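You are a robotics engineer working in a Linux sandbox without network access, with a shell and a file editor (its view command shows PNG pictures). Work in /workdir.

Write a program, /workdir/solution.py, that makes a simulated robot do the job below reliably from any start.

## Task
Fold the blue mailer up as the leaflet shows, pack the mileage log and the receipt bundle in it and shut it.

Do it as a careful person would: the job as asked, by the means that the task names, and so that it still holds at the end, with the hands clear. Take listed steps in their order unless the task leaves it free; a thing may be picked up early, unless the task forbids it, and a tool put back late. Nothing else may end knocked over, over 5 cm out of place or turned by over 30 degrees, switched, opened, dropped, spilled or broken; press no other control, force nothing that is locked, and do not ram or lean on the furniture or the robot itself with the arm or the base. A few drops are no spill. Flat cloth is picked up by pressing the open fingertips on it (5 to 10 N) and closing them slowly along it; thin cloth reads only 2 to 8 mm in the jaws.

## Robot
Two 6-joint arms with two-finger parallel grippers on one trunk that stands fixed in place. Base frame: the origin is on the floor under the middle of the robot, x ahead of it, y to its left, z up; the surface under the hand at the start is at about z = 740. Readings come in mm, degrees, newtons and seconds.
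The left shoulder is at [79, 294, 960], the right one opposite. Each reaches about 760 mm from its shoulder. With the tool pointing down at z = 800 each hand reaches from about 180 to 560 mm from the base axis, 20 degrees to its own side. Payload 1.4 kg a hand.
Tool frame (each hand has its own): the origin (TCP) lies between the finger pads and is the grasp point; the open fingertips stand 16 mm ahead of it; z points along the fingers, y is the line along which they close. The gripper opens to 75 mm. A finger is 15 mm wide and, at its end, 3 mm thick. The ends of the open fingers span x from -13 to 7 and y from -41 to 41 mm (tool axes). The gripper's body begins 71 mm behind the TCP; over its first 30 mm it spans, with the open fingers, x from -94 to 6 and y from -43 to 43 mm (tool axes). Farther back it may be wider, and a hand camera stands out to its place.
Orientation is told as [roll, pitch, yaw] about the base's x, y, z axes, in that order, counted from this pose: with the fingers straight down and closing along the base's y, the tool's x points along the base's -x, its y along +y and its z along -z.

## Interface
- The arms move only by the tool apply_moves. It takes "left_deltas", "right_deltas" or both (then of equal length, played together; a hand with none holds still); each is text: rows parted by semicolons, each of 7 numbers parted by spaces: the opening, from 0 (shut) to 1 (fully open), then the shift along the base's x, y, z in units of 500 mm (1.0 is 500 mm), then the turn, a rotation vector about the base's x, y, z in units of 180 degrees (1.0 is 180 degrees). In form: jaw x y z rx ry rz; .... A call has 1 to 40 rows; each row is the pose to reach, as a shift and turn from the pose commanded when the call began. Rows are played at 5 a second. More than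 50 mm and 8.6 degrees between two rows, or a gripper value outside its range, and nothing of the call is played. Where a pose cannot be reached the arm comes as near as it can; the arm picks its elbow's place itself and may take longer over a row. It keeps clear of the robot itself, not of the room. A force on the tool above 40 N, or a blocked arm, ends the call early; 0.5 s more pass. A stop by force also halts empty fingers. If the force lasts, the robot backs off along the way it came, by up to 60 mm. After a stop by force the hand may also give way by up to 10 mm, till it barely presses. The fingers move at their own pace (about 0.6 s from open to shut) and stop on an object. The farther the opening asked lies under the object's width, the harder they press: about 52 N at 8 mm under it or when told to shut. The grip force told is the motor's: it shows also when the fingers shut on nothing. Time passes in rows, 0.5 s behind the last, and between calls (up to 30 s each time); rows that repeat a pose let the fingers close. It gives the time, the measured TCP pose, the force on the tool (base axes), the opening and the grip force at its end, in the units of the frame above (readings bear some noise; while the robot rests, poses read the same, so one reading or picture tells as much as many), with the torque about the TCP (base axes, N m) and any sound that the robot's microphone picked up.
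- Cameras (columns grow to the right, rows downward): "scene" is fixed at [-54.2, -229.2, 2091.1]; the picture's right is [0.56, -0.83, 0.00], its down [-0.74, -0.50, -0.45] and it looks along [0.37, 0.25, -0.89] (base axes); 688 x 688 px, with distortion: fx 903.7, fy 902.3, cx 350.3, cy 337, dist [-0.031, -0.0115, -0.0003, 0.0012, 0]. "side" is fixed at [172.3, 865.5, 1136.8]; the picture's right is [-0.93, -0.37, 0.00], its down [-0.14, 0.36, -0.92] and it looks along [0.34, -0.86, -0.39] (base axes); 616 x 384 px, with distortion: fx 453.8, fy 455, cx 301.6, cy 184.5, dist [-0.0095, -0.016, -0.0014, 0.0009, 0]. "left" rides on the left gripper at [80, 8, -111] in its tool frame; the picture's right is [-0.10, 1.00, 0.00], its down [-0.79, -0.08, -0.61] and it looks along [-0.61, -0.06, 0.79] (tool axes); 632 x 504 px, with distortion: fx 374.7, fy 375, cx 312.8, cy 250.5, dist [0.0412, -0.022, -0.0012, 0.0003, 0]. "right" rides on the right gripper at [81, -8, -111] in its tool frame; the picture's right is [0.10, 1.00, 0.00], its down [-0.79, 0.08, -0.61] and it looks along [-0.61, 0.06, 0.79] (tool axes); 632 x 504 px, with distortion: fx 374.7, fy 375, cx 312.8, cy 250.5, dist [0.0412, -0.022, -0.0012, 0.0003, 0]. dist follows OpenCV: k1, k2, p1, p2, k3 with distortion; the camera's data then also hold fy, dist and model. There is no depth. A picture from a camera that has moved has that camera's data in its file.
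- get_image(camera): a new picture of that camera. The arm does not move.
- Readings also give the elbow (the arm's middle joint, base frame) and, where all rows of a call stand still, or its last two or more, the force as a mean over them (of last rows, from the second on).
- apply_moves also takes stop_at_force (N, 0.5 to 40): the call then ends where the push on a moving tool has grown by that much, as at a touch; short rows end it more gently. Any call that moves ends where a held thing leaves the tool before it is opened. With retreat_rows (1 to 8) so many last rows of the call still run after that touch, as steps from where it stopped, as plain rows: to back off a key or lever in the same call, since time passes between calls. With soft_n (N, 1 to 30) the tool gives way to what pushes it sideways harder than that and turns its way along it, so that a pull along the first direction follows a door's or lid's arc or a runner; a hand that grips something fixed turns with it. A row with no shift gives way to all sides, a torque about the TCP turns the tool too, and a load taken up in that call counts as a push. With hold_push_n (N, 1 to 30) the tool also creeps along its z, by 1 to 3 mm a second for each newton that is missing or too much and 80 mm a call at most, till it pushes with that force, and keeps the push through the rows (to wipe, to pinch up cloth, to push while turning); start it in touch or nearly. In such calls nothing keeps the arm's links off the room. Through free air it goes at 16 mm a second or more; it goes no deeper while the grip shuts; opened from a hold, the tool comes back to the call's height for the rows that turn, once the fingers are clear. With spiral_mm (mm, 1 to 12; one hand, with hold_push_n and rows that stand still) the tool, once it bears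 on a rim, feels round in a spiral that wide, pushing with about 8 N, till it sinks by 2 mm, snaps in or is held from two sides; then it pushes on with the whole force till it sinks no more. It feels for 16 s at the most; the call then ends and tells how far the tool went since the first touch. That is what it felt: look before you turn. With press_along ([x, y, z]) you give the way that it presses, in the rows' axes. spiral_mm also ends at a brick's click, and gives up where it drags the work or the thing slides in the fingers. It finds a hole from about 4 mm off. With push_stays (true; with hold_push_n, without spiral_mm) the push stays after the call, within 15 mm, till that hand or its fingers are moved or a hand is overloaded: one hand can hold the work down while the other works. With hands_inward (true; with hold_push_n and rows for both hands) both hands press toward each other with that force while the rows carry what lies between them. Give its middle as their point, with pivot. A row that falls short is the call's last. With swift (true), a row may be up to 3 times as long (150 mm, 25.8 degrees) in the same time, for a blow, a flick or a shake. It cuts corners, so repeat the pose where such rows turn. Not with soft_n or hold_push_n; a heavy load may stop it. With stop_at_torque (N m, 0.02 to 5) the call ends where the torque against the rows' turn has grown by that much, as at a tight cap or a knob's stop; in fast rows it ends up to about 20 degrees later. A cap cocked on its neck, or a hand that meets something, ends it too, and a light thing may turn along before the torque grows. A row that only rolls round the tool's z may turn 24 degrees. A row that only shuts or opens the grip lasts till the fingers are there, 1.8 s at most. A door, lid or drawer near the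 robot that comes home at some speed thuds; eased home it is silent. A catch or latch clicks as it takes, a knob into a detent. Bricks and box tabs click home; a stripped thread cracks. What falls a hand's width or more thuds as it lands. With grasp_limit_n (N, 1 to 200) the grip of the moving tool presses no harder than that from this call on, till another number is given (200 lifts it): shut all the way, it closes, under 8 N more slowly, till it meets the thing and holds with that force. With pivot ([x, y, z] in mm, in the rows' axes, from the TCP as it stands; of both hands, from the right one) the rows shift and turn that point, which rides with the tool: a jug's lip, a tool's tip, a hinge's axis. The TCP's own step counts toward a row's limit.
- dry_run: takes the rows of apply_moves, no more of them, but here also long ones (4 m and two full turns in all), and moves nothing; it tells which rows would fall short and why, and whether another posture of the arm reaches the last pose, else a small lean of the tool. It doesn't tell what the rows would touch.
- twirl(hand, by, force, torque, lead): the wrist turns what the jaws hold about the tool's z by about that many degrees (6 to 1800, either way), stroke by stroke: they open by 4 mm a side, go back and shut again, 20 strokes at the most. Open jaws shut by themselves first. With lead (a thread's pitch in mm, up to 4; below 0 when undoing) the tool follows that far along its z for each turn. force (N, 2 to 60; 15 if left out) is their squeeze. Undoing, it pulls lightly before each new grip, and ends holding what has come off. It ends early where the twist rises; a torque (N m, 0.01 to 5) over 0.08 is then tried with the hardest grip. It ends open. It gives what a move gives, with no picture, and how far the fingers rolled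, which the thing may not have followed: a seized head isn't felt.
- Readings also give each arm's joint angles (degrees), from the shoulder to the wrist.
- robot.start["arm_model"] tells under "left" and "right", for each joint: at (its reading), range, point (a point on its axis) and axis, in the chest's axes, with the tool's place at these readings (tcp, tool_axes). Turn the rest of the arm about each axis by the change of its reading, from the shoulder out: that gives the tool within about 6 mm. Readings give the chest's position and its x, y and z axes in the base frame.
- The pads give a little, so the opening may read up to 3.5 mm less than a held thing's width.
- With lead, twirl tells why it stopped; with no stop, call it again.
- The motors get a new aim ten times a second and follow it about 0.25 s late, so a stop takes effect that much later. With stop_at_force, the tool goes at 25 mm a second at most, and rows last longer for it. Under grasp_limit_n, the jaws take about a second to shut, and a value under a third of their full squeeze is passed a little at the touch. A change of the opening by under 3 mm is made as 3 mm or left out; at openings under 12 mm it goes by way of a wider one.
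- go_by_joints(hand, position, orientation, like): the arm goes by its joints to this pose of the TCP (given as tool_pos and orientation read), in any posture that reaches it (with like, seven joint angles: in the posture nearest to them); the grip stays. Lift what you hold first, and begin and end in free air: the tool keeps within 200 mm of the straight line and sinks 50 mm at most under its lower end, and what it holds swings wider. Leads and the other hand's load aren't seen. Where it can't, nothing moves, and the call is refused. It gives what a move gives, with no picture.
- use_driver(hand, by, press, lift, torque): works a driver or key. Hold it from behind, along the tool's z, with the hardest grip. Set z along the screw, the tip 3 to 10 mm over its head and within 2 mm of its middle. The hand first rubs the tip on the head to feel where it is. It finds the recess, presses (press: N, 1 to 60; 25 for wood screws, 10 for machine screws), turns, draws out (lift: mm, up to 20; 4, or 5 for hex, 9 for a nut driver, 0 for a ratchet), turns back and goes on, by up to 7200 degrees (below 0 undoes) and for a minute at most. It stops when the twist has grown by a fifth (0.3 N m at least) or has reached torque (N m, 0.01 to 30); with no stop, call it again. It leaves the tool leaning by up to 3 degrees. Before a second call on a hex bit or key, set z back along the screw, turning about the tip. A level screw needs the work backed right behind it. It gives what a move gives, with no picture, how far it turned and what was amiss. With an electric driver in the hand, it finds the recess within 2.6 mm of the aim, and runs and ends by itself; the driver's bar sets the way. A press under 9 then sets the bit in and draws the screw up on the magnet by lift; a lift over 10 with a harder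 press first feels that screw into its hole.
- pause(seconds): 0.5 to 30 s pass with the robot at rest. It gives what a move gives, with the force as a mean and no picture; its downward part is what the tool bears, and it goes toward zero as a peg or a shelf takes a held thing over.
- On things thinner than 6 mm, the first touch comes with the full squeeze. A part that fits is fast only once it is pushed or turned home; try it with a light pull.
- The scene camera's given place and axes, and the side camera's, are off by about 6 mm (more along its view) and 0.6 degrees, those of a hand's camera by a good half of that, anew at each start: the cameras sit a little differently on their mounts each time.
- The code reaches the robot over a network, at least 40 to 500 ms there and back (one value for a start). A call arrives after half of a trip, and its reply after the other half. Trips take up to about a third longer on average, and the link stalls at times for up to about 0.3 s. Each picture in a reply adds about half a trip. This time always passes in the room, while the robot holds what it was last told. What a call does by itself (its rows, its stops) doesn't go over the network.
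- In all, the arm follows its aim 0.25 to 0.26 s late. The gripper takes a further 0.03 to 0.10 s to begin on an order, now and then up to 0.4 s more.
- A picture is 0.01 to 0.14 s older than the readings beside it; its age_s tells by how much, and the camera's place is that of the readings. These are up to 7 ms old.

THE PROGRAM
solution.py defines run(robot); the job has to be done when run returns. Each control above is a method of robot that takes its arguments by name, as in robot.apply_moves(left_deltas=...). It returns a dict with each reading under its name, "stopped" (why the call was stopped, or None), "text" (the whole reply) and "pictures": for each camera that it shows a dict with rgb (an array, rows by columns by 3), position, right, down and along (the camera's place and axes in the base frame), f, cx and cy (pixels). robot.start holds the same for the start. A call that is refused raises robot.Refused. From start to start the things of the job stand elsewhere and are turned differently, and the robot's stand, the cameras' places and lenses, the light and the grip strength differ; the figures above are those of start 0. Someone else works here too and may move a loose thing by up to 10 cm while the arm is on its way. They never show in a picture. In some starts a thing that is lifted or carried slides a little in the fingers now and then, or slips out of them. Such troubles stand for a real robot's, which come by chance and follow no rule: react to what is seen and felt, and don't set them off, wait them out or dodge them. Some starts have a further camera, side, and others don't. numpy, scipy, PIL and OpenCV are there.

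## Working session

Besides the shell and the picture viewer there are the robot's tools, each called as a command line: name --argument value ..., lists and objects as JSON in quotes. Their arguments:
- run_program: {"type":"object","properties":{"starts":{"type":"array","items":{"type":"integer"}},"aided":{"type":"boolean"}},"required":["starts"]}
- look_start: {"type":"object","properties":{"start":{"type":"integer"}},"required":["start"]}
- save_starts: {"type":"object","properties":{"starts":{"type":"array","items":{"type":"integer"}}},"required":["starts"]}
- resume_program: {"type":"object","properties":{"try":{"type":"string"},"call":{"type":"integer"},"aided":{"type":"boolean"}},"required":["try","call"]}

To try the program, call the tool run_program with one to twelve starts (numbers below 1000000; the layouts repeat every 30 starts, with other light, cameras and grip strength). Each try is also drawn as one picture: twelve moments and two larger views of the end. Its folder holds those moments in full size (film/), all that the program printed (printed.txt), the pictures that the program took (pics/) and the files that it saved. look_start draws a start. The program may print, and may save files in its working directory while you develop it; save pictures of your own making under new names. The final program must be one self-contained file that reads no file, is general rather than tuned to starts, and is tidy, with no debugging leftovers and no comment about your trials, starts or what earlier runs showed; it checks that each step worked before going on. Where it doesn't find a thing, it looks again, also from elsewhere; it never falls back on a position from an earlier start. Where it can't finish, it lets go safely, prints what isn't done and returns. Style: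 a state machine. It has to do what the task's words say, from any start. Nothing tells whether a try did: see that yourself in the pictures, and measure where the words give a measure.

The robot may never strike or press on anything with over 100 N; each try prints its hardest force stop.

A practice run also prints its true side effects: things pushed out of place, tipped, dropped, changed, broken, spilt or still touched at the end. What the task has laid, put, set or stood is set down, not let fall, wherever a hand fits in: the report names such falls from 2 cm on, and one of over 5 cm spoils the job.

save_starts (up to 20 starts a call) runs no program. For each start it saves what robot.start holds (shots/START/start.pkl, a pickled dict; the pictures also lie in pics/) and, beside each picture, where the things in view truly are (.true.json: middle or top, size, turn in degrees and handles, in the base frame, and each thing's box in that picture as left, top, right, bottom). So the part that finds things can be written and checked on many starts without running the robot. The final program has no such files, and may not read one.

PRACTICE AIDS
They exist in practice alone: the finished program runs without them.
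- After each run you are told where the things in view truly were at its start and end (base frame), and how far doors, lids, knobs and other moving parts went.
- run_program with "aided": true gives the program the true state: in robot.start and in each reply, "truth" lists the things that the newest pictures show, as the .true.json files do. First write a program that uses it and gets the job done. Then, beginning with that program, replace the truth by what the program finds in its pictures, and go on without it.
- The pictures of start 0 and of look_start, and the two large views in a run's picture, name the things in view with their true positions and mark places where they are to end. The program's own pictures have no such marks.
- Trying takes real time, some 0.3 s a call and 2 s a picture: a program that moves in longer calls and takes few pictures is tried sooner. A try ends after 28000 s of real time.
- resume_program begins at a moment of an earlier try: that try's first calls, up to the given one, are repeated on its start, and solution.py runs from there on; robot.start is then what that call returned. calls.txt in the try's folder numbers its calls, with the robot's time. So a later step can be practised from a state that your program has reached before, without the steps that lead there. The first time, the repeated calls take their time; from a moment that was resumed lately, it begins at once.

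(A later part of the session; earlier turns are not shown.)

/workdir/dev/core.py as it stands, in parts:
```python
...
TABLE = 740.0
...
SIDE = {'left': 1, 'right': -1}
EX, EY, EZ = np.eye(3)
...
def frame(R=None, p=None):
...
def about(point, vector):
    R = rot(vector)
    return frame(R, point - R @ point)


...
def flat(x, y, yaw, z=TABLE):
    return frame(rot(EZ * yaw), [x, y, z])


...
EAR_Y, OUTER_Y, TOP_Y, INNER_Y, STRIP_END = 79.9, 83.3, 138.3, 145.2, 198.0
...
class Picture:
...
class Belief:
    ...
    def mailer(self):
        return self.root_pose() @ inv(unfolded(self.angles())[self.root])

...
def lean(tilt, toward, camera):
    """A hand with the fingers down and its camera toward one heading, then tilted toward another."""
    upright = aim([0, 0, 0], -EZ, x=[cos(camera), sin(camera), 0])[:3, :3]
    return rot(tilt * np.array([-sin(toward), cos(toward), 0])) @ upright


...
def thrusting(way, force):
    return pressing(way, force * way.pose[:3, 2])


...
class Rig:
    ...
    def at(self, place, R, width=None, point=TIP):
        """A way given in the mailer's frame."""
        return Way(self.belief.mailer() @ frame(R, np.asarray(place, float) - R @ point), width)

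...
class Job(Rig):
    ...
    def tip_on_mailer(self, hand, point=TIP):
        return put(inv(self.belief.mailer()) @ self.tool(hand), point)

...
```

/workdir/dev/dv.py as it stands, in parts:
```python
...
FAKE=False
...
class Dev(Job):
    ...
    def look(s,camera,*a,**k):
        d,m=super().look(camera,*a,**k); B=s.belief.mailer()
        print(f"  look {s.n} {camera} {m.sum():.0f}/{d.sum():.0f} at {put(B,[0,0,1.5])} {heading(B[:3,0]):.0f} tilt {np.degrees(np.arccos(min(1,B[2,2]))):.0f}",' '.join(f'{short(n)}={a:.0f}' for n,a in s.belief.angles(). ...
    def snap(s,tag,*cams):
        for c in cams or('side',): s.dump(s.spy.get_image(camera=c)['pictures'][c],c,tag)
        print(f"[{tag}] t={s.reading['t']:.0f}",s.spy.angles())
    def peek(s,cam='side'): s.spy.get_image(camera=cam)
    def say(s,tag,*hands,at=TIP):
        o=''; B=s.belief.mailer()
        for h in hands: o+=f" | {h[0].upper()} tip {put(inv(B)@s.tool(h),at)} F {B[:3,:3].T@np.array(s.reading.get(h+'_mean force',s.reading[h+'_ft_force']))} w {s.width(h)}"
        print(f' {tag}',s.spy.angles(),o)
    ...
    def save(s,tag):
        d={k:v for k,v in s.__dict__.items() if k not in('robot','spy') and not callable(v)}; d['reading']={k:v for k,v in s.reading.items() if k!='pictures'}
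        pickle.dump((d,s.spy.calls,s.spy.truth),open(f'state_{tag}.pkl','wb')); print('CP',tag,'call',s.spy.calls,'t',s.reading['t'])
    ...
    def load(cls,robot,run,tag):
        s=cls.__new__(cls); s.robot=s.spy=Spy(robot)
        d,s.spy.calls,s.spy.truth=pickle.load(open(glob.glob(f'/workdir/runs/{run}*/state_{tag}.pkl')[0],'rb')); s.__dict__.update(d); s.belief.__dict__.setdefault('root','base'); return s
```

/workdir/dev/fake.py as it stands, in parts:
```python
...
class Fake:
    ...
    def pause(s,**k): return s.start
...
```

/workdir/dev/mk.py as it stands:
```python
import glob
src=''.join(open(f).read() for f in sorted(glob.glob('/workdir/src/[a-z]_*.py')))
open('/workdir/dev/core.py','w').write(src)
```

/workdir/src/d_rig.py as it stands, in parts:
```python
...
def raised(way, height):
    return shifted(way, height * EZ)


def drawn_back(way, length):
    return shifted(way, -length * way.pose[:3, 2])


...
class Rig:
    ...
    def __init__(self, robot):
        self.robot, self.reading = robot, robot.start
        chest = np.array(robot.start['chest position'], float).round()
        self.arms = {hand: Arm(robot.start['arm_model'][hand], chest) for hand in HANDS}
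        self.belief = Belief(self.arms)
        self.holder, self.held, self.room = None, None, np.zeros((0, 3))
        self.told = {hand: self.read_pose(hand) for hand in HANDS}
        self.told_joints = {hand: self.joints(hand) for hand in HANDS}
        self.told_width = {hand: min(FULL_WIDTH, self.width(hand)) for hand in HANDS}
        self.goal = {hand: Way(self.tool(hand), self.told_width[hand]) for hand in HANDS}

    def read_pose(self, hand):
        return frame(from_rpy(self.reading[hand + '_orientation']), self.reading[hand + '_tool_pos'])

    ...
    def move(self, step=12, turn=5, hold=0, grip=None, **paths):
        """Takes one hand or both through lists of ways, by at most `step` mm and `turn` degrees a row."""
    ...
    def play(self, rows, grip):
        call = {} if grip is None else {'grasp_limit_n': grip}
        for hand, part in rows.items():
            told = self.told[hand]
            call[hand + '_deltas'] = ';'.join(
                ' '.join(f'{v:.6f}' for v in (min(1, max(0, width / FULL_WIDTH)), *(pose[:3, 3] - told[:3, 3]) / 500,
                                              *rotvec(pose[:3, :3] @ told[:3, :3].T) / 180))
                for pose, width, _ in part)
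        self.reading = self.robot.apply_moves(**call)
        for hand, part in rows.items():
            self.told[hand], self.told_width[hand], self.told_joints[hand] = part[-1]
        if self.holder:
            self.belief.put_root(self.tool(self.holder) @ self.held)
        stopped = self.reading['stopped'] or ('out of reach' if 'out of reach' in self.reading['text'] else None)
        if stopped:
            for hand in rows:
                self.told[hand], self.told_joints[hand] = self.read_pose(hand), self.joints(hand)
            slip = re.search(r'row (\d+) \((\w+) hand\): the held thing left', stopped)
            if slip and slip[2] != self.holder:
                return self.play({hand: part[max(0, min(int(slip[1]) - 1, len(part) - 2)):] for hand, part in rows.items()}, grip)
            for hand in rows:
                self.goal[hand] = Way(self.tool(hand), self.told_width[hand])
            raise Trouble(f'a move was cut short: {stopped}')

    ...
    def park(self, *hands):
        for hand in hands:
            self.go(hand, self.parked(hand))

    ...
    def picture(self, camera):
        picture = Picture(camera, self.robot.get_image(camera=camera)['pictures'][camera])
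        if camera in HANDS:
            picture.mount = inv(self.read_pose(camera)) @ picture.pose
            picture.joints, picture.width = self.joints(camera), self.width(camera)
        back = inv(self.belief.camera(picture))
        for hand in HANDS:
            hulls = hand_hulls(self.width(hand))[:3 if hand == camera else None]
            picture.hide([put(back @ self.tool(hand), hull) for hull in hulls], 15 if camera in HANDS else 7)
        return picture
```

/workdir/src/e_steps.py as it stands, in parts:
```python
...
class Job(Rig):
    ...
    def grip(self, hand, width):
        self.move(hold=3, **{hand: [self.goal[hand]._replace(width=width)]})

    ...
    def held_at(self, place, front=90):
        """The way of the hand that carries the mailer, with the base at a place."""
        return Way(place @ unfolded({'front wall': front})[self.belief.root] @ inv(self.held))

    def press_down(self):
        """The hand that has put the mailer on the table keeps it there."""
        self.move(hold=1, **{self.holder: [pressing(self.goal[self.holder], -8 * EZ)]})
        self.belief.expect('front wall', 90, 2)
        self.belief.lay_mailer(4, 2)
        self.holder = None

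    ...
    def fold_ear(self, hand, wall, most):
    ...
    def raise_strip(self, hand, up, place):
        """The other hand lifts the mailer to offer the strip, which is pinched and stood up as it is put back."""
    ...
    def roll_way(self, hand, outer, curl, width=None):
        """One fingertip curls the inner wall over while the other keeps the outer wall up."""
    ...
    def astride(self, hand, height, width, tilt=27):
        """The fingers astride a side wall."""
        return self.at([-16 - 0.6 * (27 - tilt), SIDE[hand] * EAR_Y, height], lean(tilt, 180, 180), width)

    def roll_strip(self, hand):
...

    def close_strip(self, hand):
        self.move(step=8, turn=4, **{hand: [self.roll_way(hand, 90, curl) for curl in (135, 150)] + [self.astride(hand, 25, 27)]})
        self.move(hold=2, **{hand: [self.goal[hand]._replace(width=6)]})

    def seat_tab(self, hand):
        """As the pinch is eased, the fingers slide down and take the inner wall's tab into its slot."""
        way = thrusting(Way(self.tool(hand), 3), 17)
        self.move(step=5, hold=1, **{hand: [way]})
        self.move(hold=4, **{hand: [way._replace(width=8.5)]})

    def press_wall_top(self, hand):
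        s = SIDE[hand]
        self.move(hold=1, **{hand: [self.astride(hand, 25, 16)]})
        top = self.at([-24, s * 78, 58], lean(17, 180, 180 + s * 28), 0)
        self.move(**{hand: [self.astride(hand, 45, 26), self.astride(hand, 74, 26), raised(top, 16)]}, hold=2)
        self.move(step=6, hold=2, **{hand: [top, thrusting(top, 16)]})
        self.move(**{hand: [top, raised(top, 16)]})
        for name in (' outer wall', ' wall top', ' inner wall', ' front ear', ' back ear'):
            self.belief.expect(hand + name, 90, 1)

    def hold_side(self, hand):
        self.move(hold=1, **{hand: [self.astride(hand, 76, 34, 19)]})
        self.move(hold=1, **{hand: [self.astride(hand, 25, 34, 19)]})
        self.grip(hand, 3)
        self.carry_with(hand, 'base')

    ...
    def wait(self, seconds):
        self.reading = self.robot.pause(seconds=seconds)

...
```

```bash
cd /workdir; python3 - <<'E'
p='src/e_steps.py'; s=open(p).read()
a=s.index('    def close_strip'); b=s.index('    def press_wall_top')
s=s[:a]+'''    def close_strip(self, hand):
        self.move(step=8, turn=4, **{hand: [self.roll_way(hand, 90, curl) for curl in (135, 150)] + [self.astride(hand, 23, 27)]})

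    def seat_tab(self, hand):
        """The jaws close a little farther each time, so that the tab comes to stand over its slot and drops in."""
        clicks, way = self.clicks, self.goal[hand]._replace(loads=())
        for width in (12.2, 11.5, 10.8, 10.1, 9.6):
            self.move(**{hand: [way._replace(width=width + 3.5)] + [way._replace(width=width)] * 4})
            if self.clicks > clicks:
                break

'''+s[b:]
s=s.replace("self.move(hold=1, **{hand: [self.astride(hand, 25, 16)]})","self.move(hold=1, **{hand: [self.astride(hand, 23, 16)]})")
open(p,'w').write(s)
p='src/d_rig.py'; s=open(p).read()
s=s.replace("self.holder, self.held, self.room = None, None, np.zeros((0, 3))","self.holder, self.held, self.room, self.clicks = None, None, np.zeros((0, 3)), 0")
s=s.replace("self.reading = self.robot.apply_moves(**call)","self.reading = self.listen(self.robot.apply_moves(**call))")
s=s.replace("picture = Picture(camera, self.robot.get_image(camera=camera)['pictures'][camera])","picture = Picture(camera, self.listen(self.robot.get_image(camera=camera))['pictures'][camera])")
s=s.replace('''    def read_pose(self, hand):''','''    def listen(self, reply):
        self.clicks += sum(line.count('click') for line in reply['text'].splitlines() if line.startswith('heard'))
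        return reply

    def read_pose(self, hand):''')
open(p,'w').write(s)
p='src/e_steps.py'; s=open(p).read()
s=s.replace("self.reading = self.robot.pause(seconds=seconds)","self.reading = self.listen(self.robot.pause(seconds=seconds))")
open(p,'w').write(s)
p='dev/dv.py'; s=open(p).read()
s=s.replace("s.belief.__dict__.setdefault('root','base'); return s","s.__dict__.setdefault('clicks',0); return s")
s=s.replace("def peek(s,cam='side'): s.spy.get_image(camera=cam)","def peek(s,cam='side'): s.listen(s.spy.get_image(camera=cam))")
open(p,'w').write(s)
E
cat > dev/exp.py <<'E'
from dv import *
def run(robot):
    g=Dev.load(robot,'069','left'); b=g.belief; h='left'
    def st(t,c='side'): g.peek(c); g.say(t,h)
    g.move(hold=1,left=[g.astride(h,76,34)]); g.move(hold=1,left=[g.astride(h,23,34)]); g.seat_tab(h); st('seated'); g.press_wall_top(h); st('pressed')
    w=g.wait; g.wait=lambda t:(st('wait','scene'),w(t))
    g.hold_side('left'); g.grip('right',24); g.move(right=[drawn_back(g.goal['right'],70)]); g.park('right'); st('R off'); h='right'
    here=b.mailer(); place=flat(360,205,0)
    g.move(left=[g.held_at(frame(p=8*EZ)@here),g.held_at(frame(p=8*EZ)@place),g.held_at(place)]); g.press_down(); g.look('scene'); g.save('moved')
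    g.fold_ear(h,'back',148); st('back ear','scene'); g.fold_ear(h,'front',148); st('front ear','scene'); g.park(h); g.save('ears')
    g.raise_strip(h,flat(350,190,-8,TABLE+60)@about(np.array([0,80,0.]),EX*-20),flat(350,150,0)); g.look(h); g.save('raised')
    g.roll_strip(h); g.save('rolled'); g.close_strip(h); st('shut','scene')
    g.seat_tab(h); st('seated','scene')
    g.press_wall_top(h); g.snap('pressed','scene'); g.save('pressed')
    g.park('right'); g.grip('left',30); g.move(left=[raised(g.goal['left'],70)]); g.park('left'); g.look('scene'); g.snap('free','side'); g.save('free')
E
cd dev; python3 mk.py; python3 fake.py 27 | grep -v '^  ' | cut -c1-100 | uniq | tail -4
```

```text
seated t=70  L [-20.8  79.9  25. ] q[ 17  14 143   7  96  15]: l=2f lfe=-0f llw=1f low=-3f lwt=-2f l
pressed t=81  L [-20.8  79.9  25. ] q[ 17  14 143   7  96  15]: l=2f lfe=-0f llw=1f low=-3f lwt=-2f 
free t=92 gap 561
cpu 0.7
```

resume_program --try "069_start27" --call 110 --aided true

```text
start 27: the program ran to its end; ended at 329 s after 21 calls; force stops 0; side effects: records box left inner is still touched; picture: runs/071_start27/film.png
truly, at the start (base frame, mm): blue mailer middle [377.0, 93.0, 741.0], turned -98.0 degrees; mileage log middle [536.0, -284.0, 752.0], turned -127.0 degrees; blue mailer inside top [381.0, 93.0, 743.0], turned -98.0 degrees; receipt bundle middle [461.0, -219.0, 752.0], turned -136.0 degrees; blue mailer front wall middle [304.0, 103.0, 741.0], turned to 0.0 degrees (shut 90.0, open 0.0); blue mailer right front ear middle [292.0, 4.0, 741.0], turned to -0.0 degrees (shut 90.0, open 0.0); blue mailer right outer wall middle [362.0, -17.0, 741.0], turned to -0.0 degrees (shut 90.0, open 0.0); blue mailer left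 front ear middle [319.0, 202.0, 741.0], turned to -0.0 degrees (shut 90.0, open 0.0); blue mailer back wall middle [451.0, 83.0, 741.0], turned to -0.0 degrees (shut 90.0, open 0.0); blue mailer left outer wall middle [392.0, 203.0, 741.0], turned to -0.0 degrees (shut 90.0, open 0.0); blue mailer right wall top middle [358.0, -47.0, 741.0], turned to -0.0 degrees (shut 90.0, open 0.0); blue mailer right back ear middle [436.0, -15.0, 741.0], turned to 0.0 degrees (shut 90.0, open 0.0); blue mailer left wall top middle [396.0, 234.0, 741.0], turned to -0.0 degrees (shut 90.0, open 0.0); blue mailer right inner wall middle [354.0, -77.0, 741.0], turned to -0.0 degrees (shut 90.0, open 0.0); blue mailer left back ear middle [462.0, 183.0, 741.0], turned to 0.0 degrees (shut 90.0, open 0.0); blue mailer left inner wall middle [400.0, 264.0, 741.0], turned to -0.0 degrees (shut 90.0, open 0.0)
truly, at the end (base frame, mm): blue mailer middle [371.0, 130.0, 741.0], turned -91.0 degrees; mileage log middle [536.0, -284.0, 752.0], turned -127.0 degrees; blue mailer inside top [375.0, 130.0, 743.0], turned -91.0 degrees; receipt bundle middle [461.0, -219.0, 752.0], turned -136.0 degrees; blue mailer left inner wall middle [373.0, 266.0, 782.0], turned to 7.8 degrees (shut 90.0, open 0.0); blue mailer left wall top middle [373.0, 268.0, 752.0], turned to 81.1 degrees (shut 90.0, open 0.0); blue mailer left front ear middle [333.0, 217.0, 773.0], turned to 73.3 degrees (shut 90.0, open 0.0); blue mailer left outer wall middle [372.0, 241.0, 745.0], turned to 7.3 degrees (shut 90.0, open 0.0); blue mailer left back ear middle [401.0, 212.0, 769.0], turned to 84.8 degrees (shut 90.0, open 0.0); blue mailer left lid wing middle [427.0, 221.0, 841.0], turned to 0.7 degrees (shut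 90.0, open 0.0); blue mailer front wall middle [314.0, 131.0, 767.0], turned to 67.3 degrees (shut 90.0, open 0.0); blue mailer back wall middle [420.0, 130.0, 769.0], turned to 84.9 degrees (shut 90.0, open 0.0); blue mailer lid middle [427.0, 130.0, 841.0], turned to -0.3 degrees (shut 90.0, open 0.0); blue mailer tuck flap middle [433.0, 130.0, 909.0], turned to -0.0 degrees (shut 90.0, open 0.0); blue mailer right front ear middle [313.0, 31.0, 765.0], turned to 0.0 degrees (shut 90.0, open 0.0); blue mailer right lid wing middle [425.0, 38.0, 841.0], turned to 0.0 degrees (shut 90.0, open 0.0)
truly, parts that move: blue mailer front wall turns from 90 (shut) to 0 (open) degrees: 0 at the start, 0 to 90.2 on the way, 67.3 at the end; blue mailer right front ear turns from 90 (shut) to 0 (open) degrees: -0 at the start, -0 to -0 on the way, 0 at the end; blue mailer right outer wall turns from 90 (shut) to 0 (open) degrees: -0 at the start, -0 to 0.9 on the way, 0.4 at the end; blue mailer left front ear turns from 90 (shut) to 0 (open) degrees: -0 at the start, -0 to 89.8 on the way, 73.3 at the end; blue mailer back wall turns from 90 (shut) to 0 (open) degrees: -0 at the start, -0 to 88.6 on the way, 84.9 at the end; blue mailer left outer wall turns from 90 (shut) to 0 (open) degrees: -0 at the start, -0 to 90.3 on the way, 7.3 at the end; blue mailer right wall top turns from 90 (shut) to 0 (open) degrees: -0 at the start, -0 to 0.1 on the way, 0.1 at the end; blue mailer right back ear turns from 90 (shut) to 0 (open) degrees: 0 at the start, -32.9 to 0 on the way, -32.9 at the end
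```

```bash
cd /workdir; W=240 ./lg | sed 's/lfe=[0-9]* lbe=[0-9]* low=[0-9]* //g'; grep CP runs/071*/log.txt
```

```text
/workdir/runs/071_start27
 seated box [364.0, 155.0, 741.0] -1 tilt 0 fw=88 bw=88 lwt=70 liw=110 rbe=-33  | L tip [-15.3  80.1  22.9] F [-0.2  0.4  0.8] w 9.2
 pressed box [364.0, 155.0, 741.0] -1 tilt 0 fw=88 bw=88 lwt=71 liw=103  | L tip [-24.1  77.1  72.8] F [-0.1 -0.6 -2. ] w 0.0
 R off box [365.0, 150.0, 751.0] -2 tilt 7 fw=89 bw=87 lwt=142 liw=-16  | L tip [-17.5  97.5  35. ] F [-3.3  1.4 12.1] w 9.2
   >> 329.3 ['stopped in row 5 (left hand): the held thing left the tool; the commanded pose is now the measured one']
ne 9, in run
    g.move(left=[g.held_at(frame(p=8*EZ)@here),g.held_at(frame(p=8*EZ)@place),g.held_at(place)]); g.press_down(); g.look('scene'); g.save('moved')
    ~~~~~~^^^^^^^^^^^^^^^^^^^^^^^^^^^^^^^^^^^^^^^^^^^^^^^^^^^^^^^^^^^^^^^^^^^^^^^^^^^^^^^^^^^^^^
  File "/workdir/dev/core.py", line 721, in move
    self.play({hand: rows[hand][first:first + 40] for hand in paths}, grip)
    ~~~~~~~~~^^^^^^^^^^^^^^^^^^^^^^^^^^^^^^^^^^^^^^^^^^^^^^^^^^^^^^^^^^^^^^
  File "/workdir/dev/core.py", line 745, in play
    raise Trouble(f'a move was cut short: {stopped}')
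core.Trouble: a move was cut short: stopped in row 5 (left hand): the held thing left the tool; the commanded pose is now the measured one
```

```bash
cd /workdir; cat > dev/exp.py <<'E'
from dv import *
def run(robot):
    g=Dev.load(robot,'069','left'); b=g.belief; h='left'
    def st(t,c='side'):
        g.peek(c); T=g.spy.truth; print(t,'w',g.width(h),'F',g.reading[h+'_gripper_force'],[T[h+n]['now'] for n in(' outer wall',' wall top',' inner wall')],g.tip_on_mailer(h),np.array(g.reading[h+'_ft_force']))
    def A(z,w): return g.at([-16+(25-z)*.3,EAR_Y,z],lean(26,180,180),w)
    g.move(hold=1,left=[g.astride(h,76,34)]); g.move(hold=1,left=[A(34,34)]); st('astride')
    for w in(11.2,10.5,9.9):
        g.move(hold=1,left=[A(g.goal[h].pose[2,3]-TABLE-14,w+4),A(36,w+4)]); st('  open')
        g.move(hold=2,left=[A(36,w)]); st(w)
        for z in(28,20,12):
            g.move(hold=1,step=3,left=[thrusting(A(z,w),7)]); st(f'  {z}')
        if g.clicks: break
    g.grip(h,16); st('open'); g.press_wall_top(h); st('pressed')
E

```

```text
(no output)
```

resume_program --try "069_start27" --call 110 --aided true

```text
start 27: the program ran to its end; ended at 322 s after 31 calls; force stops 0; side effects: records box front is still touched; picture: runs/072_start27/film.png
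truly, at the start (base frame, mm): blue mailer middle [377.0, 93.0, 741.0], turned -98.0 degrees; mileage log middle [536.0, -284.0, 752.0], turned -127.0 degrees; blue mailer inside top [381.0, 93.0, 743.0], turned -98.0 degrees; receipt bundle middle [461.0, -219.0, 752.0], turned -136.0 degrees; blue mailer front wall middle [304.0, 103.0, 741.0], turned to 0.0 degrees (shut 90.0, open 0.0); blue mailer right front ear middle [292.0, 4.0, 741.0], turned to -0.0 degrees (shut 90.0, open 0.0); blue mailer right outer wall middle [362.0, -17.0, 741.0], turned to -0.0 degrees (shut 90.0, open 0.0); blue mailer left front ear middle [319.0, 202.0, 741.0], turned to -0.0 degrees (shut 90.0, open 0.0); blue mailer back wall middle [451.0, 83.0, 741.0], turned to -0.0 degrees (shut 90.0, open 0.0); blue mailer left outer wall middle [392.0, 203.0, 741.0], turned to -0.0 degrees (shut 90.0, open 0.0); blue mailer right wall top middle [358.0, -47.0, 741.0], turned to -0.0 degrees (shut 90.0, open 0.0); blue mailer right back ear middle [436.0, -15.0, 741.0], turned to 0.0 degrees (shut 90.0, open 0.0); blue mailer left wall top middle [396.0, 234.0, 741.0], turned to -0.0 degrees (shut 90.0, open 0.0); blue mailer right inner wall middle [354.0, -77.0, 741.0], turned to -0.0 degrees (shut 90.0, open 0.0); blue mailer left back ear middle [462.0, 183.0, 741.0], turned to 0.0 degrees (shut 90.0, open 0.0); blue mailer left inner wall middle [400.0, 264.0, 741.0], turned to -0.0 degrees (shut 90.0, open 0.0)
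truly, at the end (base frame, mm): blue mailer middle [364.0, 155.0, 742.0], turned -91.0 degrees; mileage log middle [536.0, -284.0, 752.0], turned -127.0 degrees; blue mailer inside top [368.0, 155.0, 743.0], turned -91.0 degrees; receipt bundle middle [461.0, -219.0, 752.0], turned -136.0 degrees; blue mailer left wall top middle [366.0, 235.0, 796.0], turned to 94.9 degrees (shut 90.0, open 0.0); blue mailer front wall middle [317.0, 156.0, 769.0], turned to 88.4 degrees (shut 90.0, open 0.0); blue mailer right front ear middle [315.0, 56.0, 767.0], turned to 0.0 degrees (shut 90.0, open 0.0); blue mailer left front ear middle [339.0, 236.0, 768.0], turned to 89.4 degrees (shut 90.0, open 0.0); blue mailer left inner wall middle [366.0, 232.0, 769.0], turned to 84.3 degrees (shut 90.0, open 0.0); blue mailer left outer wall middle [366.0, 239.0, 769.0], turned to 89.5 degrees (shut 90.0, open 0.0); blue mailer left lid wing middle [414.0, 246.0, 841.0], turned to 0.7 degrees (shut 90.0, open 0.0); blue mailer left back ear middle [393.0, 235.0, 768.0], turned to 89.4 degrees (shut 90.0, open 0.0); blue mailer right outer wall middle [362.0, 44.0, 742.0], turned to 0.9 degrees (shut 90.0, open 0.0); blue mailer back wall middle [412.0, 154.0, 769.0], turned to 88.6 degrees (shut 90.0, open 0.0); blue mailer right wall top middle [361.0, 13.0, 742.0], turned to -0.0 degrees (shut 90.0, open 0.0); blue mailer lid middle [413.0, 154.0, 841.0], turned to 0.9 degrees (shut 90.0, open 0.0)
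truly, parts that move: blue mailer front wall turns from 90 (shut) to 0 (open) degrees: 0 at the start, 0 to 88.4 on the way, 88.4 at the end; blue mailer right front ear turns from 90 (shut) to 0 (open) degrees: -0 at the start, -0 to -0 on the way, 0 at the end; blue mailer right outer wall turns from 90 (shut) to 0 (open) degrees: -0 at the start, -0 to 0.9 on the way, 0.9 at the end; blue mailer left front ear turns from 90 (shut) to 0 (open) degrees: -0 at the start, -0 to 90 on the way, 89.4 at the end; blue mailer back wall turns from 90 (shut) to 0 (open) degrees: -0 at the start, -0 to 88.6 on the way, 88.6 at the end; blue mailer left outer wall turns from 90 (shut) to 0 (open) degrees: -0 at the start, -0 to 90.4 on the way, 89.5 at the end; blue mailer right wall top turns from 90 (shut) to 0 (open) degrees: -0 at the start, -0 to -0 on the way, -0 at the end; blue mailer right back ear turns from 90 (shut) to 0 (open) degrees: 0 at the start, -32.9 to 0 on the way, -32.9 at the end
```

```bash
cd /workdir; W=240 ./lg
```

```text
/workdir/runs/072_start27
astride w 34.0 F 0.0 [89.6, 70.3, 105.7] [-16.6  79.   35.5] [0.7 1.  2.2]
  open w 15.1 F 0.0 [89.6, 70.2, 105.6] [-18.5  79.7  35.7] [ 0.9  0.1 -0.8]
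11.2 w 11.3 F 1.5 [89.6, 70.6, 105.3] [-18.6  79.4  35.6] [-0.2  0.2 -1.2]
  28 w 11.6 F 2.8 [90.4, 69.5, 106.3] [-15.3  79.9  28.8] [-1.7  0.1  3.7]
  20 w 11.6 F 3.0 [90.4, 69.5, 106.8] [-12.8  79.3  22.4] [-2.2  0.6  4.6]
  12 w 11.3 F 1.9 [90.3, 69.8, 107.6] [-9.3 79.5 14. ] [-1.7  0.4  4.4]
  open w 14.3 F 0.1 [89.6, 70.4, 105.8] [-18.9  79.4  35.4] [ 1.5  0.5 -1.6]
10.5 w 10.8 F 3.0 [89.8, 70.3, 106.0] [-18.9  79.2  35.4] [ 1.   0.4 -0.2]
   >> 307.1 ['heard: click', 'stopped in row 5 (left hand): the held thing left the tool; the commanded pose is now the measured one']
  28 w 9.7 F 1.8 [90.2, 80.7, 99.7] [-16.1  80.7  27.1] [-1.8  0.8  3.2]
  20 w 9.5 F 2.1 [90.1, 82.0, 98.4] [-12.9  80.7  18.4] [-1.7  1.1  2.7]
  12 w 9.7 F 1.9 [90.0, 83.1, 97.4] [-10.   79.7  11. ] [1.1 0.4 1.6]
open w 15.4 F 0.2 [89.5, 82.7, 96.5] [-8.7 80.2  9.9] [-0.6  0.3  0.8]
pressed w 0.0 F 41.5 [89.5, 94.9, 84.3] [-26.   77.4  72.1] [ 2.1 -0.2 -1.9]
```

```bash
cd /workdir; python3 - <<'E'
p='src/e_steps.py'; s=open(p).read()
a=s.index('    def close_strip'); b=s.index('    def press_wall_top')
s=s[:a]+'''    def close_strip(self, hand):
        self.move(step=8, turn=4, **{hand: [self.roll_way(hand, 90, curl) for curl in (135, 150)] + [self.astride(hand, 34, 24)]})

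    def seat_tab(self, hand):
        """The jaws stroke down the wall, closer each time, till the tab drops into its slot."""
        clicks = self.clicks
        for width in (10.6, 10, 9.4, 10.3, 9.7, 9):
            self.move(**{hand: [self.goal[hand]._replace(width=15, loads=()), self.astride(hand, 36, 15)]})
            self.move(hold=2, **{hand: [self.astride(hand, 36, width)]})
            self.move(step=3, hold=1, **{hand: [thrusting(self.astride(hand, height, width), 8) for height in (33, 14)]})
            if self.clicks > clicks:
                break

'''+s[b:]
s=s.replace("self.move(hold=1, **{hand: [self.astride(hand, 23, 16)]})","self.grip(hand, 16)")
s=s.replace("self.at([-16 - 0.6 * (27 - tilt), SIDE[hand] * EAR_Y, height], lean(tilt, 180, 180), width)","self.at([-16 - 0.6 * (27 - tilt) + 0.3 * max(0, 25 - height), SIDE[hand] * EAR_Y, height], lean(tilt, 180, 180), width)")
open(p,'w').write(s)
E
cat > dev/exp.py <<'E'
from dv import *
def run(robot):
    g=Dev.load(robot,'069','left'); b=g.belief; h='left'
    def st(t,c='side'): g.peek(c); g.say(t,h)
    g.move(hold=1,left=[g.astride(h,76,34)]); g.move(hold=1,left=[g.astride(h,34,34)]); g.seat_tab(h); st('seated'); g.press_wall_top(h); st('pressed')
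    if not g.clicks and not FAKE: return
    w=g.wait; g.wait=lambda t:(st('wait','scene'),w(t))
    g.hold_side('left'); g.grip('right',24); g.move(right=[drawn_back(g.goal['right'],70)]); g.park('right'); st('R off'); h='right'
    here=b.mailer(); place=flat(360,205,0)
    g.move(left=[g.held_at(frame(p=8*EZ)@here),g.held_at(frame(p=8*EZ)@place),g.held_at(place)]); g.press_down(); g.look('scene'); g.save('moved')
    g.fold_ear(h,'back',148); st('back ear','scene'); g.fold_ear(h,'front',148); st('front ear','scene'); g.park(h); g.save('ears')
    g.raise_strip(h,flat(350,190,-8,TABLE+60)@about(np.array([0,80,0.]),EX*-20),flat(350,150,0)); g.look(h); g.save('raised')
    g.roll_strip(h); g.save('rolled'); g.close_strip(h); st('shut','scene')
    g.seat_tab(h); st('seated','scene')
    g.press_wall_top(h); g.snap('pressed','scene'); g.save('pressed')
    g.park('right'); g.grip('left',30); g.move(left=[raised(g.goal['left'],70)]); g.park('left'); g.look('scene'); g.snap('free','side'); g.save('free')
E
cd dev; python3 mk.py; python3 fake.py 27 | grep -v '^  ' | cut -c1-100 | uniq | tail -4
```

```text
seated t=104  L [-20.8  79.9  25. ] q[ 17  14 143   7  96  15]: l=2f lfe=-0f llw=1f low=-3f lwt=-2f 
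pressed t=116  L [-20.8  79.9  25. ] q[ 17  14 143   7  96  15]: l=2f lfe=-0f llw=1f low=-3f lwt=-2f
free t=127 gap 561
cpu 0.8
```

resume_program --try "069_start27" --call 110 --aided true

```text
start 27: the program ran to its end; ended at 398 s after 47 calls; force stops 0; side effects: records box left side is still touched; records box left inner is still touched; picture: runs/073_start27/film.png
truly, at the start (base frame, mm): blue mailer middle [377.0, 93.0, 741.0], turned -98.0 degrees; mileage log middle [536.0, -284.0, 752.0], turned -127.0 degrees; blue mailer inside top [381.0, 93.0, 743.0], turned -98.0 degrees; receipt bundle middle [461.0, -219.0, 752.0], turned -136.0 degrees; blue mailer front wall middle [304.0, 103.0, 741.0], turned to 0.0 degrees (shut 90.0, open 0.0); blue mailer right front ear middle [292.0, 4.0, 741.0], turned to -0.0 degrees (shut 90.0, open 0.0); blue mailer right outer wall middle [362.0, -17.0, 741.0], turned to -0.0 degrees (shut 90.0, open 0.0); blue mailer left front ear middle [319.0, 202.0, 741.0], turned to -0.0 degrees (shut 90.0, open 0.0); blue mailer back wall middle [451.0, 83.0, 741.0], turned to -0.0 degrees (shut 90.0, open 0.0); blue mailer left outer wall middle [392.0, 203.0, 741.0], turned to -0.0 degrees (shut 90.0, open 0.0); blue mailer right wall top middle [358.0, -47.0, 741.0], turned to -0.0 degrees (shut 90.0, open 0.0); blue mailer right back ear middle [436.0, -15.0, 741.0], turned to 0.0 degrees (shut 90.0, open 0.0); blue mailer left wall top middle [396.0, 234.0, 741.0], turned to -0.0 degrees (shut 90.0, open 0.0); blue mailer right inner wall middle [354.0, -77.0, 741.0], turned to -0.0 degrees (shut 90.0, open 0.0); blue mailer left back ear middle [462.0, 183.0, 741.0], turned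 to 0.0 degrees (shut 90.0, open 0.0); blue mailer left inner wall middle [400.0, 264.0, 741.0], turned to -0.0 degrees (shut 90.0, open 0.0)
truly, at the end (base frame, mm): blue mailer middle [361.0, 156.0, 742.0], turned -89.0 degrees; mileage log middle [536.0, -284.0, 752.0], turned -127.0 degrees; blue mailer inside top [365.0, 156.0, 743.0], turned -89.0 degrees; receipt bundle middle [461.0, -219.0, 752.0], turned -136.0 degrees; blue mailer left front ear middle [331.0, 235.0, 768.0], turned to 89.4 degrees (shut 90.0, open 0.0); blue mailer left inner wall middle [359.0, 233.0, 769.0], turned to 87.6 degrees (shut 90.0, open 0.0); blue mailer left outer wall middle [359.0, 239.0, 769.0], turned to 89.8 degrees (shut 90.0, open 0.0); blue mailer left wall top middle [359.0, 236.0, 796.0], turned to 93.0 degrees (shut 90.0, open 0.0); blue mailer right lid wing middle [396.0, 75.0, 842.0], turned to 60.4 degrees (shut 90.0, open 0.0); blue mailer front wall middle [313.0, 155.0, 769.0], turned to 88.1 degrees (shut 90.0, open 0.0); blue mailer right front ear middle [316.0, 55.0, 767.0], turned to 0.0 degrees (shut 90.0, open 0.0); blue mailer lid middle [411.0, 157.0, 841.0], turned to -1.0 degrees (shut 90.0, open 0.0); blue mailer left lid wing middle [410.0, 249.0, 841.0], turned to -1.4 degrees (shut 90.0, open 0.0); blue mailer right back ear middle [421.0, 60.0, 767.0], turned to -31.4 degrees (shut 90.0, open 0.0); blue mailer right outer wall middle [363.0, 45.0, 742.0], turned to 0.7 degrees (shut 90.0, open 0.0); blue mailer back wall middle [408.0, 157.0, 769.0], turned to 88.1 degrees (shut 90.0, open 0.0)
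truly, parts that move: blue mailer front wall turns from 90 (shut) to 0 (open) degrees: 0 at the start, 0 to 88.3 on the way, 88.1 at the end; blue mailer right front ear turns from 90 (shut) to 0 (open) degrees: -0 at the start, -0 to -0 on the way, 0 at the end; blue mailer right outer wall turns from 90 (shut) to 0 (open) degrees: -0 at the start, -0 to 0.9 on the way, 0.7 at the end; blue mailer left front ear turns from 90 (shut) to 0 (open) degrees: -0 at the start, -0 to 90 on the way, 89.4 at the end; blue mailer back wall turns from 90 (shut) to 0 (open) degrees: -0 at the start, -0 to 89.4 on the way, 88.1 at the end; blue mailer left outer wall turns from 90 (shut) to 0 (open) degrees: -0 at the start, -0 to 90.5 on the way, 89.8 at the end; blue mailer right wall top turns from 90 (shut) to 0 (open) degrees: -0 at the start, -0 to 0.1 on the way, 0.1 at the end; blue mailer right back ear turns from 90 (shut) to 0 (open) degrees: 0 at the start, -32.9 to 0 on the way, -31.4 at the end
```

```bash
cd /workdir; W=240 ./lg | sed 's/lfe=[0-9]* lbe=[0-9]* low=[0-9]* //g'; grep CP runs/073*/log.txt
```

```text
/workdir/runs/073_start27
   >> 298.0 ['stopped in row 3 (left hand): the held thing left the tool; the commanded pose is now the measured one']
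   >> 302.1 ['heard: click', 'stopped in row 11 (left hand): the held thing left the tool; the commanded pose is now the measured one']
 seated box [367.0, 155.0, 742.0] -2 tilt 0 fw=88 bw=88 lwt=81 liw=98 rbe=-33  | L tip [-5.9 80.3 12.4] F [ 0.1 -0.8  1.1] w 10.5
 pressed box [367.0, 155.0, 742.0] -1 tilt 0 fw=88 bw=89 lwt=95 liw=85  | L tip [-24.1  78.6  71.2] F [-0.5 -1.3 -1.6] w 0.0
 R off box [367.0, 155.0, 742.0] -1 tilt 0 fw=88 bw=89 lwt=94 liw=86  | L tip [-19.5  80.4  25.5] F [ 0.5 -0.5  0.8] w 8.9
  look 19 scene 97/101 at [362.7 204.3 741.5] -0 tilt 0 fw=90 bw=89 lwt=90 liw=90 rbe=-31 | TRUE box [370.0, 203.0, 741.0] -1 tilt 0 fw=88 bw=89 lwt=94 liw=86
  look 20 right 96/99 at [363.  205.  741.5] -0 tilt 0 fw=90 bw=89 lwt=90 liw=90 rbe=-32 | TRUE box [370.0, 203.0, 741.0] -1 tilt 0 fw=88 bw=89 lfe=89 low=90 lwt=94 liw=86 rbe=-33
 wait box [381.0, 224.0, 742.0] 7 tilt 0 fw=88 bw=89 l=-4 lfe=90 low=90 lwt=94 liw=86 rbe=-31 rlw=105  | R tip [ 66.5 -50.8  59.7] F [ -5.9 -12.5   3.1] w 0.0
 back ear box [376.0, 220.0, 742.0] 3 tilt 0 fw=88 l=-4 lfe=90 llw=-1 low=90 lwt=94 liw=86 rbe=-31 rlw=60  | R tip [ 25.7 -67.5  87.3] F [-0.2  0.8 -3.5] w 0.0
  look 21 right 28/79 at [363.  205.3 741.5] 0 tilt 0 fw=90 bw=89 lwt=90 liw=90 rbe=92 | TRUE box [375.0, 218.0, 741.0] 3 tilt 0 fw=88 bw=89 lfe=90 lbe=90 llw=-1 low=90 lwt=94 liw=87 rlw=60
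 wait box [374.0, 217.0, 741.0] 2 tilt 0 fw=88 bw=89 l=-1 lfe=90 lbe=90 llw=-1 low=90 lwt=94 liw=87 rlw=60  | R tip [-16.3 -23.8  63.1] F [-1.3 -0.5  0.3] w 0.0
 front ear box [374.0, 217.0, 741.0] 2 tilt 0 fw=88 bw=89 l=-1 lfe=90 lbe=90 llw=-1 low=90 lwt=94 liw=87 rbe=-31 rlw=60  | R tip [ -0.8 -59.1 104.9] F [-1.5 -2.  -1.4] w 0.0
  look 22 scene 94/119 at [352.5 197.5 827. ] -8 tilt 21 fw=90 bw=89 lwt=90 liw=90 rfe=92 rbe=92 | TRUE box [357.0, 197.0, 821.0] -8 tilt 19 fw=88 bw=89 l=-1 lfe=89 lbe=89 llw=-1 low=90 lwt=93 liw=88 rlw=48
  look 23 right 84/122 at [352.5 199.3 825.8] -9 tilt 18 fw=90 bw=89 lwt=90 liw=90 rfe=92 rbe=92 | TRUE box [357.0, 197.0, 822.0] -8 tilt 19 fw=88 bw=89 l=-1 lfe=89 llw=-1 low=90 lwt=93 liw=88
   >> 397.9 ["left hand out of reach, approached as far as the arm can: row 3 (row 3: the arm would meet the robot's body; short by 4.0 mm and 1.0 degrees)"]
^^^^^^^^^^^^^^^^^^^^^
  File "/workdir/dev/core.py", line 1058, in raise_strip
    self.press_down()
    ~~~~~~~~~~~~~~~^^
  File "/workdir/dev/core.py", line 1009, in press_down
    self.move(hold=1, **{self.holder: [pressing(self.goal[self.holder], -8 * EZ)]})
    ~~~~~~~~~^^^^^^^^^^^^^^^^^^^^^^^^^^^^^^^^^^^^^^^^^^^^^^^^^^^^^^^^^^^^^^^^^^^^^^
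  File "/workdir/dev/core.py", line 721, in move
    self.play({hand: rows[hand][first:first + 40] for hand in paths}, grip)
    ~~~~~~~~~^^^^^^^^^^^^^^^^^^^^^^^^^^^^^^^^^^^^^^^^^^^^^^^^^^^^^^^^^^^^^^
  File "/workdir/dev/core.py", line 745, in play
    raise Trouble(f'a move was cut short: {stopped}')
core.Trouble: a move was cut short: out of reach

CP moved call 133 t 329.8
CP ears call 148 t 377.4
```

```bash
cd /workdir/dev; VERB=fold_ear python3 fake.py 27 | grep fold_ear | head -42 | cut -c1-120 | uniq
```

```text
     fold_ear r [-30   7 103  69  88  -2] : 
     fold_ear r [-27  10 104  64  87  -7] : 
     fold_ear r [-23  12 104  59  85 -12] : 
     fold_ear r [-19  14 104  54  83 -17] : 
     fold_ear r [-16  16 105  49  81 -22] : 
     fold_ear r [-12  18 105  44  80 -26] : 
     fold_ear r [ -8  20 105  39  78 -31] : 
     fold_ear r [ -5  22 105  34  76 -36] : 
     fold_ear r [ -1  24 106  29  74 -41] : 
     fold_ear r [  3  26 106  24  72 -46] : 
     fold_ear r [  6  28 106  19  71 -51] : 
     fold_ear r [ 10  31 107  14  69 -55] : 
     fold_ear r [ 14  33 107   9  67 -60] : 
     fold_ear r [ 17  35 107   4  65 -65] : 
     fold_ear r [ 21  37 108  -1  64 -70] : 
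     fold_ear r [ 24  39 108  -6  62 -75] : 
     fold_ear r [ 28  41 108 -11  60 -79] : 
     fold_ear r [ 32  43 108 -16  58 -84] : 
     fold_ear r [ 35  45 109 -21  57 -89] : 
     fold_ear r [ 37  46 109 -23  56 -91] : rlw=4f
     fold_ear r [ 38  47 108 -23  56 -91] : rbe=6f rlw=1f
     fold_ear r [ 39  50 105 -23  57 -90] : rbe=-0f rlw=-4f
     fold_ear r [ 40  53 102 -24  58 -90] : rbe=-6f rlw=-11b
     fold_ear r [ 40  51 105 -25  58 -89] : rbe=-6f rlw=-5b
     fold_ear r [ 40  49 108 -26  60 -87] : rbe=-5f rlw=2b
     fold_ear r [ 41  47 112 -27  62 -85] : rbe=-2f
     fold_ear r [ 42  45 114 -27  63 -83] : rbe=1f
     fold_ear r [ 43  44 117 -28  64 -81] : 
     fold_ear r [ 45  43 118 -29  67 -78] : 
     fold_ear r [ 48  42 118 -29  70 -74] : 
     fold_ear r [ 51  42 117 -28  74 -70] : 
     fold_ear r [ 53  42 115 -25  78 -66] : 
     fold_ear r [ 54  43 111 -22  81 -63] : 
     fold_ear r [ 55  45 106 -19  84 -60] : 
     fold_ear r [ 56  46 101 -15  86 -57] : bw=6f rlw=4b
     fold_ear r [ 55  47  98 -13  88 -56] : bw=1f l=3f rlw=0b
     fold_ear r [ 55  46 101 -15  86 -57] : bw=5f l=8f rlw=3b
     fold_ear r [ 55  44 106 -19  84 -60] : 
     fold_ear r [ 54  43 110 -21  82 -62] : 
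     fold_ear r [ 53  42 113 -23  80 -65] : 
     fold_ear r [ 52  40 115 -22  79 -66] : 
```

```bash
cd /workdir; ls runs/073*/film; python3 dev/sheet.py -c right,scene -n 3 -w 420
```

```text
00_290s.png
01_308s.png
02_326s.png
03_326s.png
04_330s.png
05_345s.png
06_355s.png
07_363s.png
08_372s.png
09_372s.png
10_382s.png
11_398s.png
/workdir/runs/073_start27
```

View /workdir/pics/v.png

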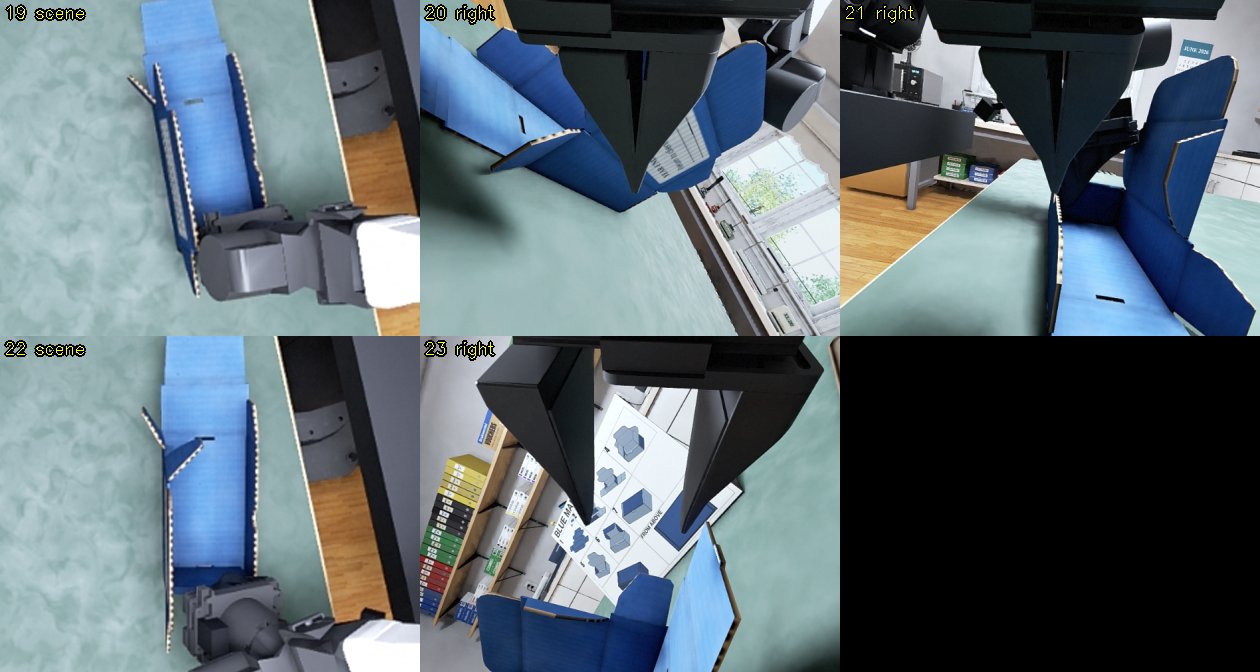

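```bash
cd /workdir/dev; cat o1.py; echo; cat o3.py | head -30
```

```text
from design import *
A0={'front wall':90,'left front ear':90,'left back ear':90,'left outer wall':90,'left wall top':70,'left inner wall':110}
B=box(360,160,0); other=(at([-27,79.9,22],lean(13,180,180)),9)
for name,spot in (('right lid wing',[135,-90]),('right lid wing',[160,-100])):
  def ev(x,pr=False):
    T=[];q=None
    for a in (58,76,94):
        pose,lever,A=against(name,a if name=='back wall' else 0,spot,lean(*x[:3]),dict(A0,**{'back wall':a}))
        for p in [pose]+[frame(p=10*EX-35*pose[:3,2])@pose]*(a==58):
            t,q=terms('right',p,0,A,B,other,skip=(name,'lid','back wall','right back ear'),q0=q)
            t['flare']=14-.3*abs(lever+WING_Y+spot[1]); T.append(t)
            if pr: print('  ',a,showT(t),q.round(),round(lever))
    return score(T)
  r=min((search(ev,x0,[5,8,12],120) for x0 in ([40,-60,-80],[30,-90,-120])),key=lambda r:r[1]); print(name,*r); ev(r[0],True)

from design import *
import sys
bx,by=map(float,sys.argv[1:3]); B=box(bx,by,0); hand='right'
A0={'front wall':90,'left front ear':90,'left back ear':90,'left outer wall':90,'left wall top':70,'left inner wall':110,'right back ear':-15}
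other=(at([-27,79.9,25],lean(13,180,180)),9)
def pose_for(x,a,gap=0,w=40):
    A=dict(A0,**{'back wall':a}); lid=unfolded(A)['lid']
    tilt,yaw,X,Y=x
    # in the lid's flat frame: x up along the lid, z toward the front
    z=unit([-cos(tilt),sin(tilt),sin(yaw)]); R=aim([0,0,0],z,y=EZ)[:3,:3]
    if R[1,0]>0 or R[0,0]>0: R=aim([0,0,0],z,y=-EZ)[:3,:3]
    f=-np.sign(R[2,1])
    return lid@frame(R,np.array([X,Y,-gap])-R@pad(f,w)),A
def ev(x,pr=False):
    T=[]; q=None
    for a,gap,back in((70,12,60),(70,12,0),(80,0,0),(95,0,0)):
        p,A=pose_for(x,a,gap); p=frame(p=-back*p[:3,2])@p
        t,q=terms(hand,p,40,A,B,other,skip=('lid','right lid wing','back wall','right back ear') if gap==0 else(),q0=q)
        t['over']=(x[3]+80)*1.5; t['low']=(140-x[2])*.8
        T.append(t)
        if pr: print('  ',a,showT(t),q.round())
    return score(T)
def f(y): return ev([y[0],3,y[1],y[2]])
x,b=search(f,[58,115,-68],[4,5,3],200); print(x.round(),round(b)); ev([x[0],3,x[1],x[2]],True)
```

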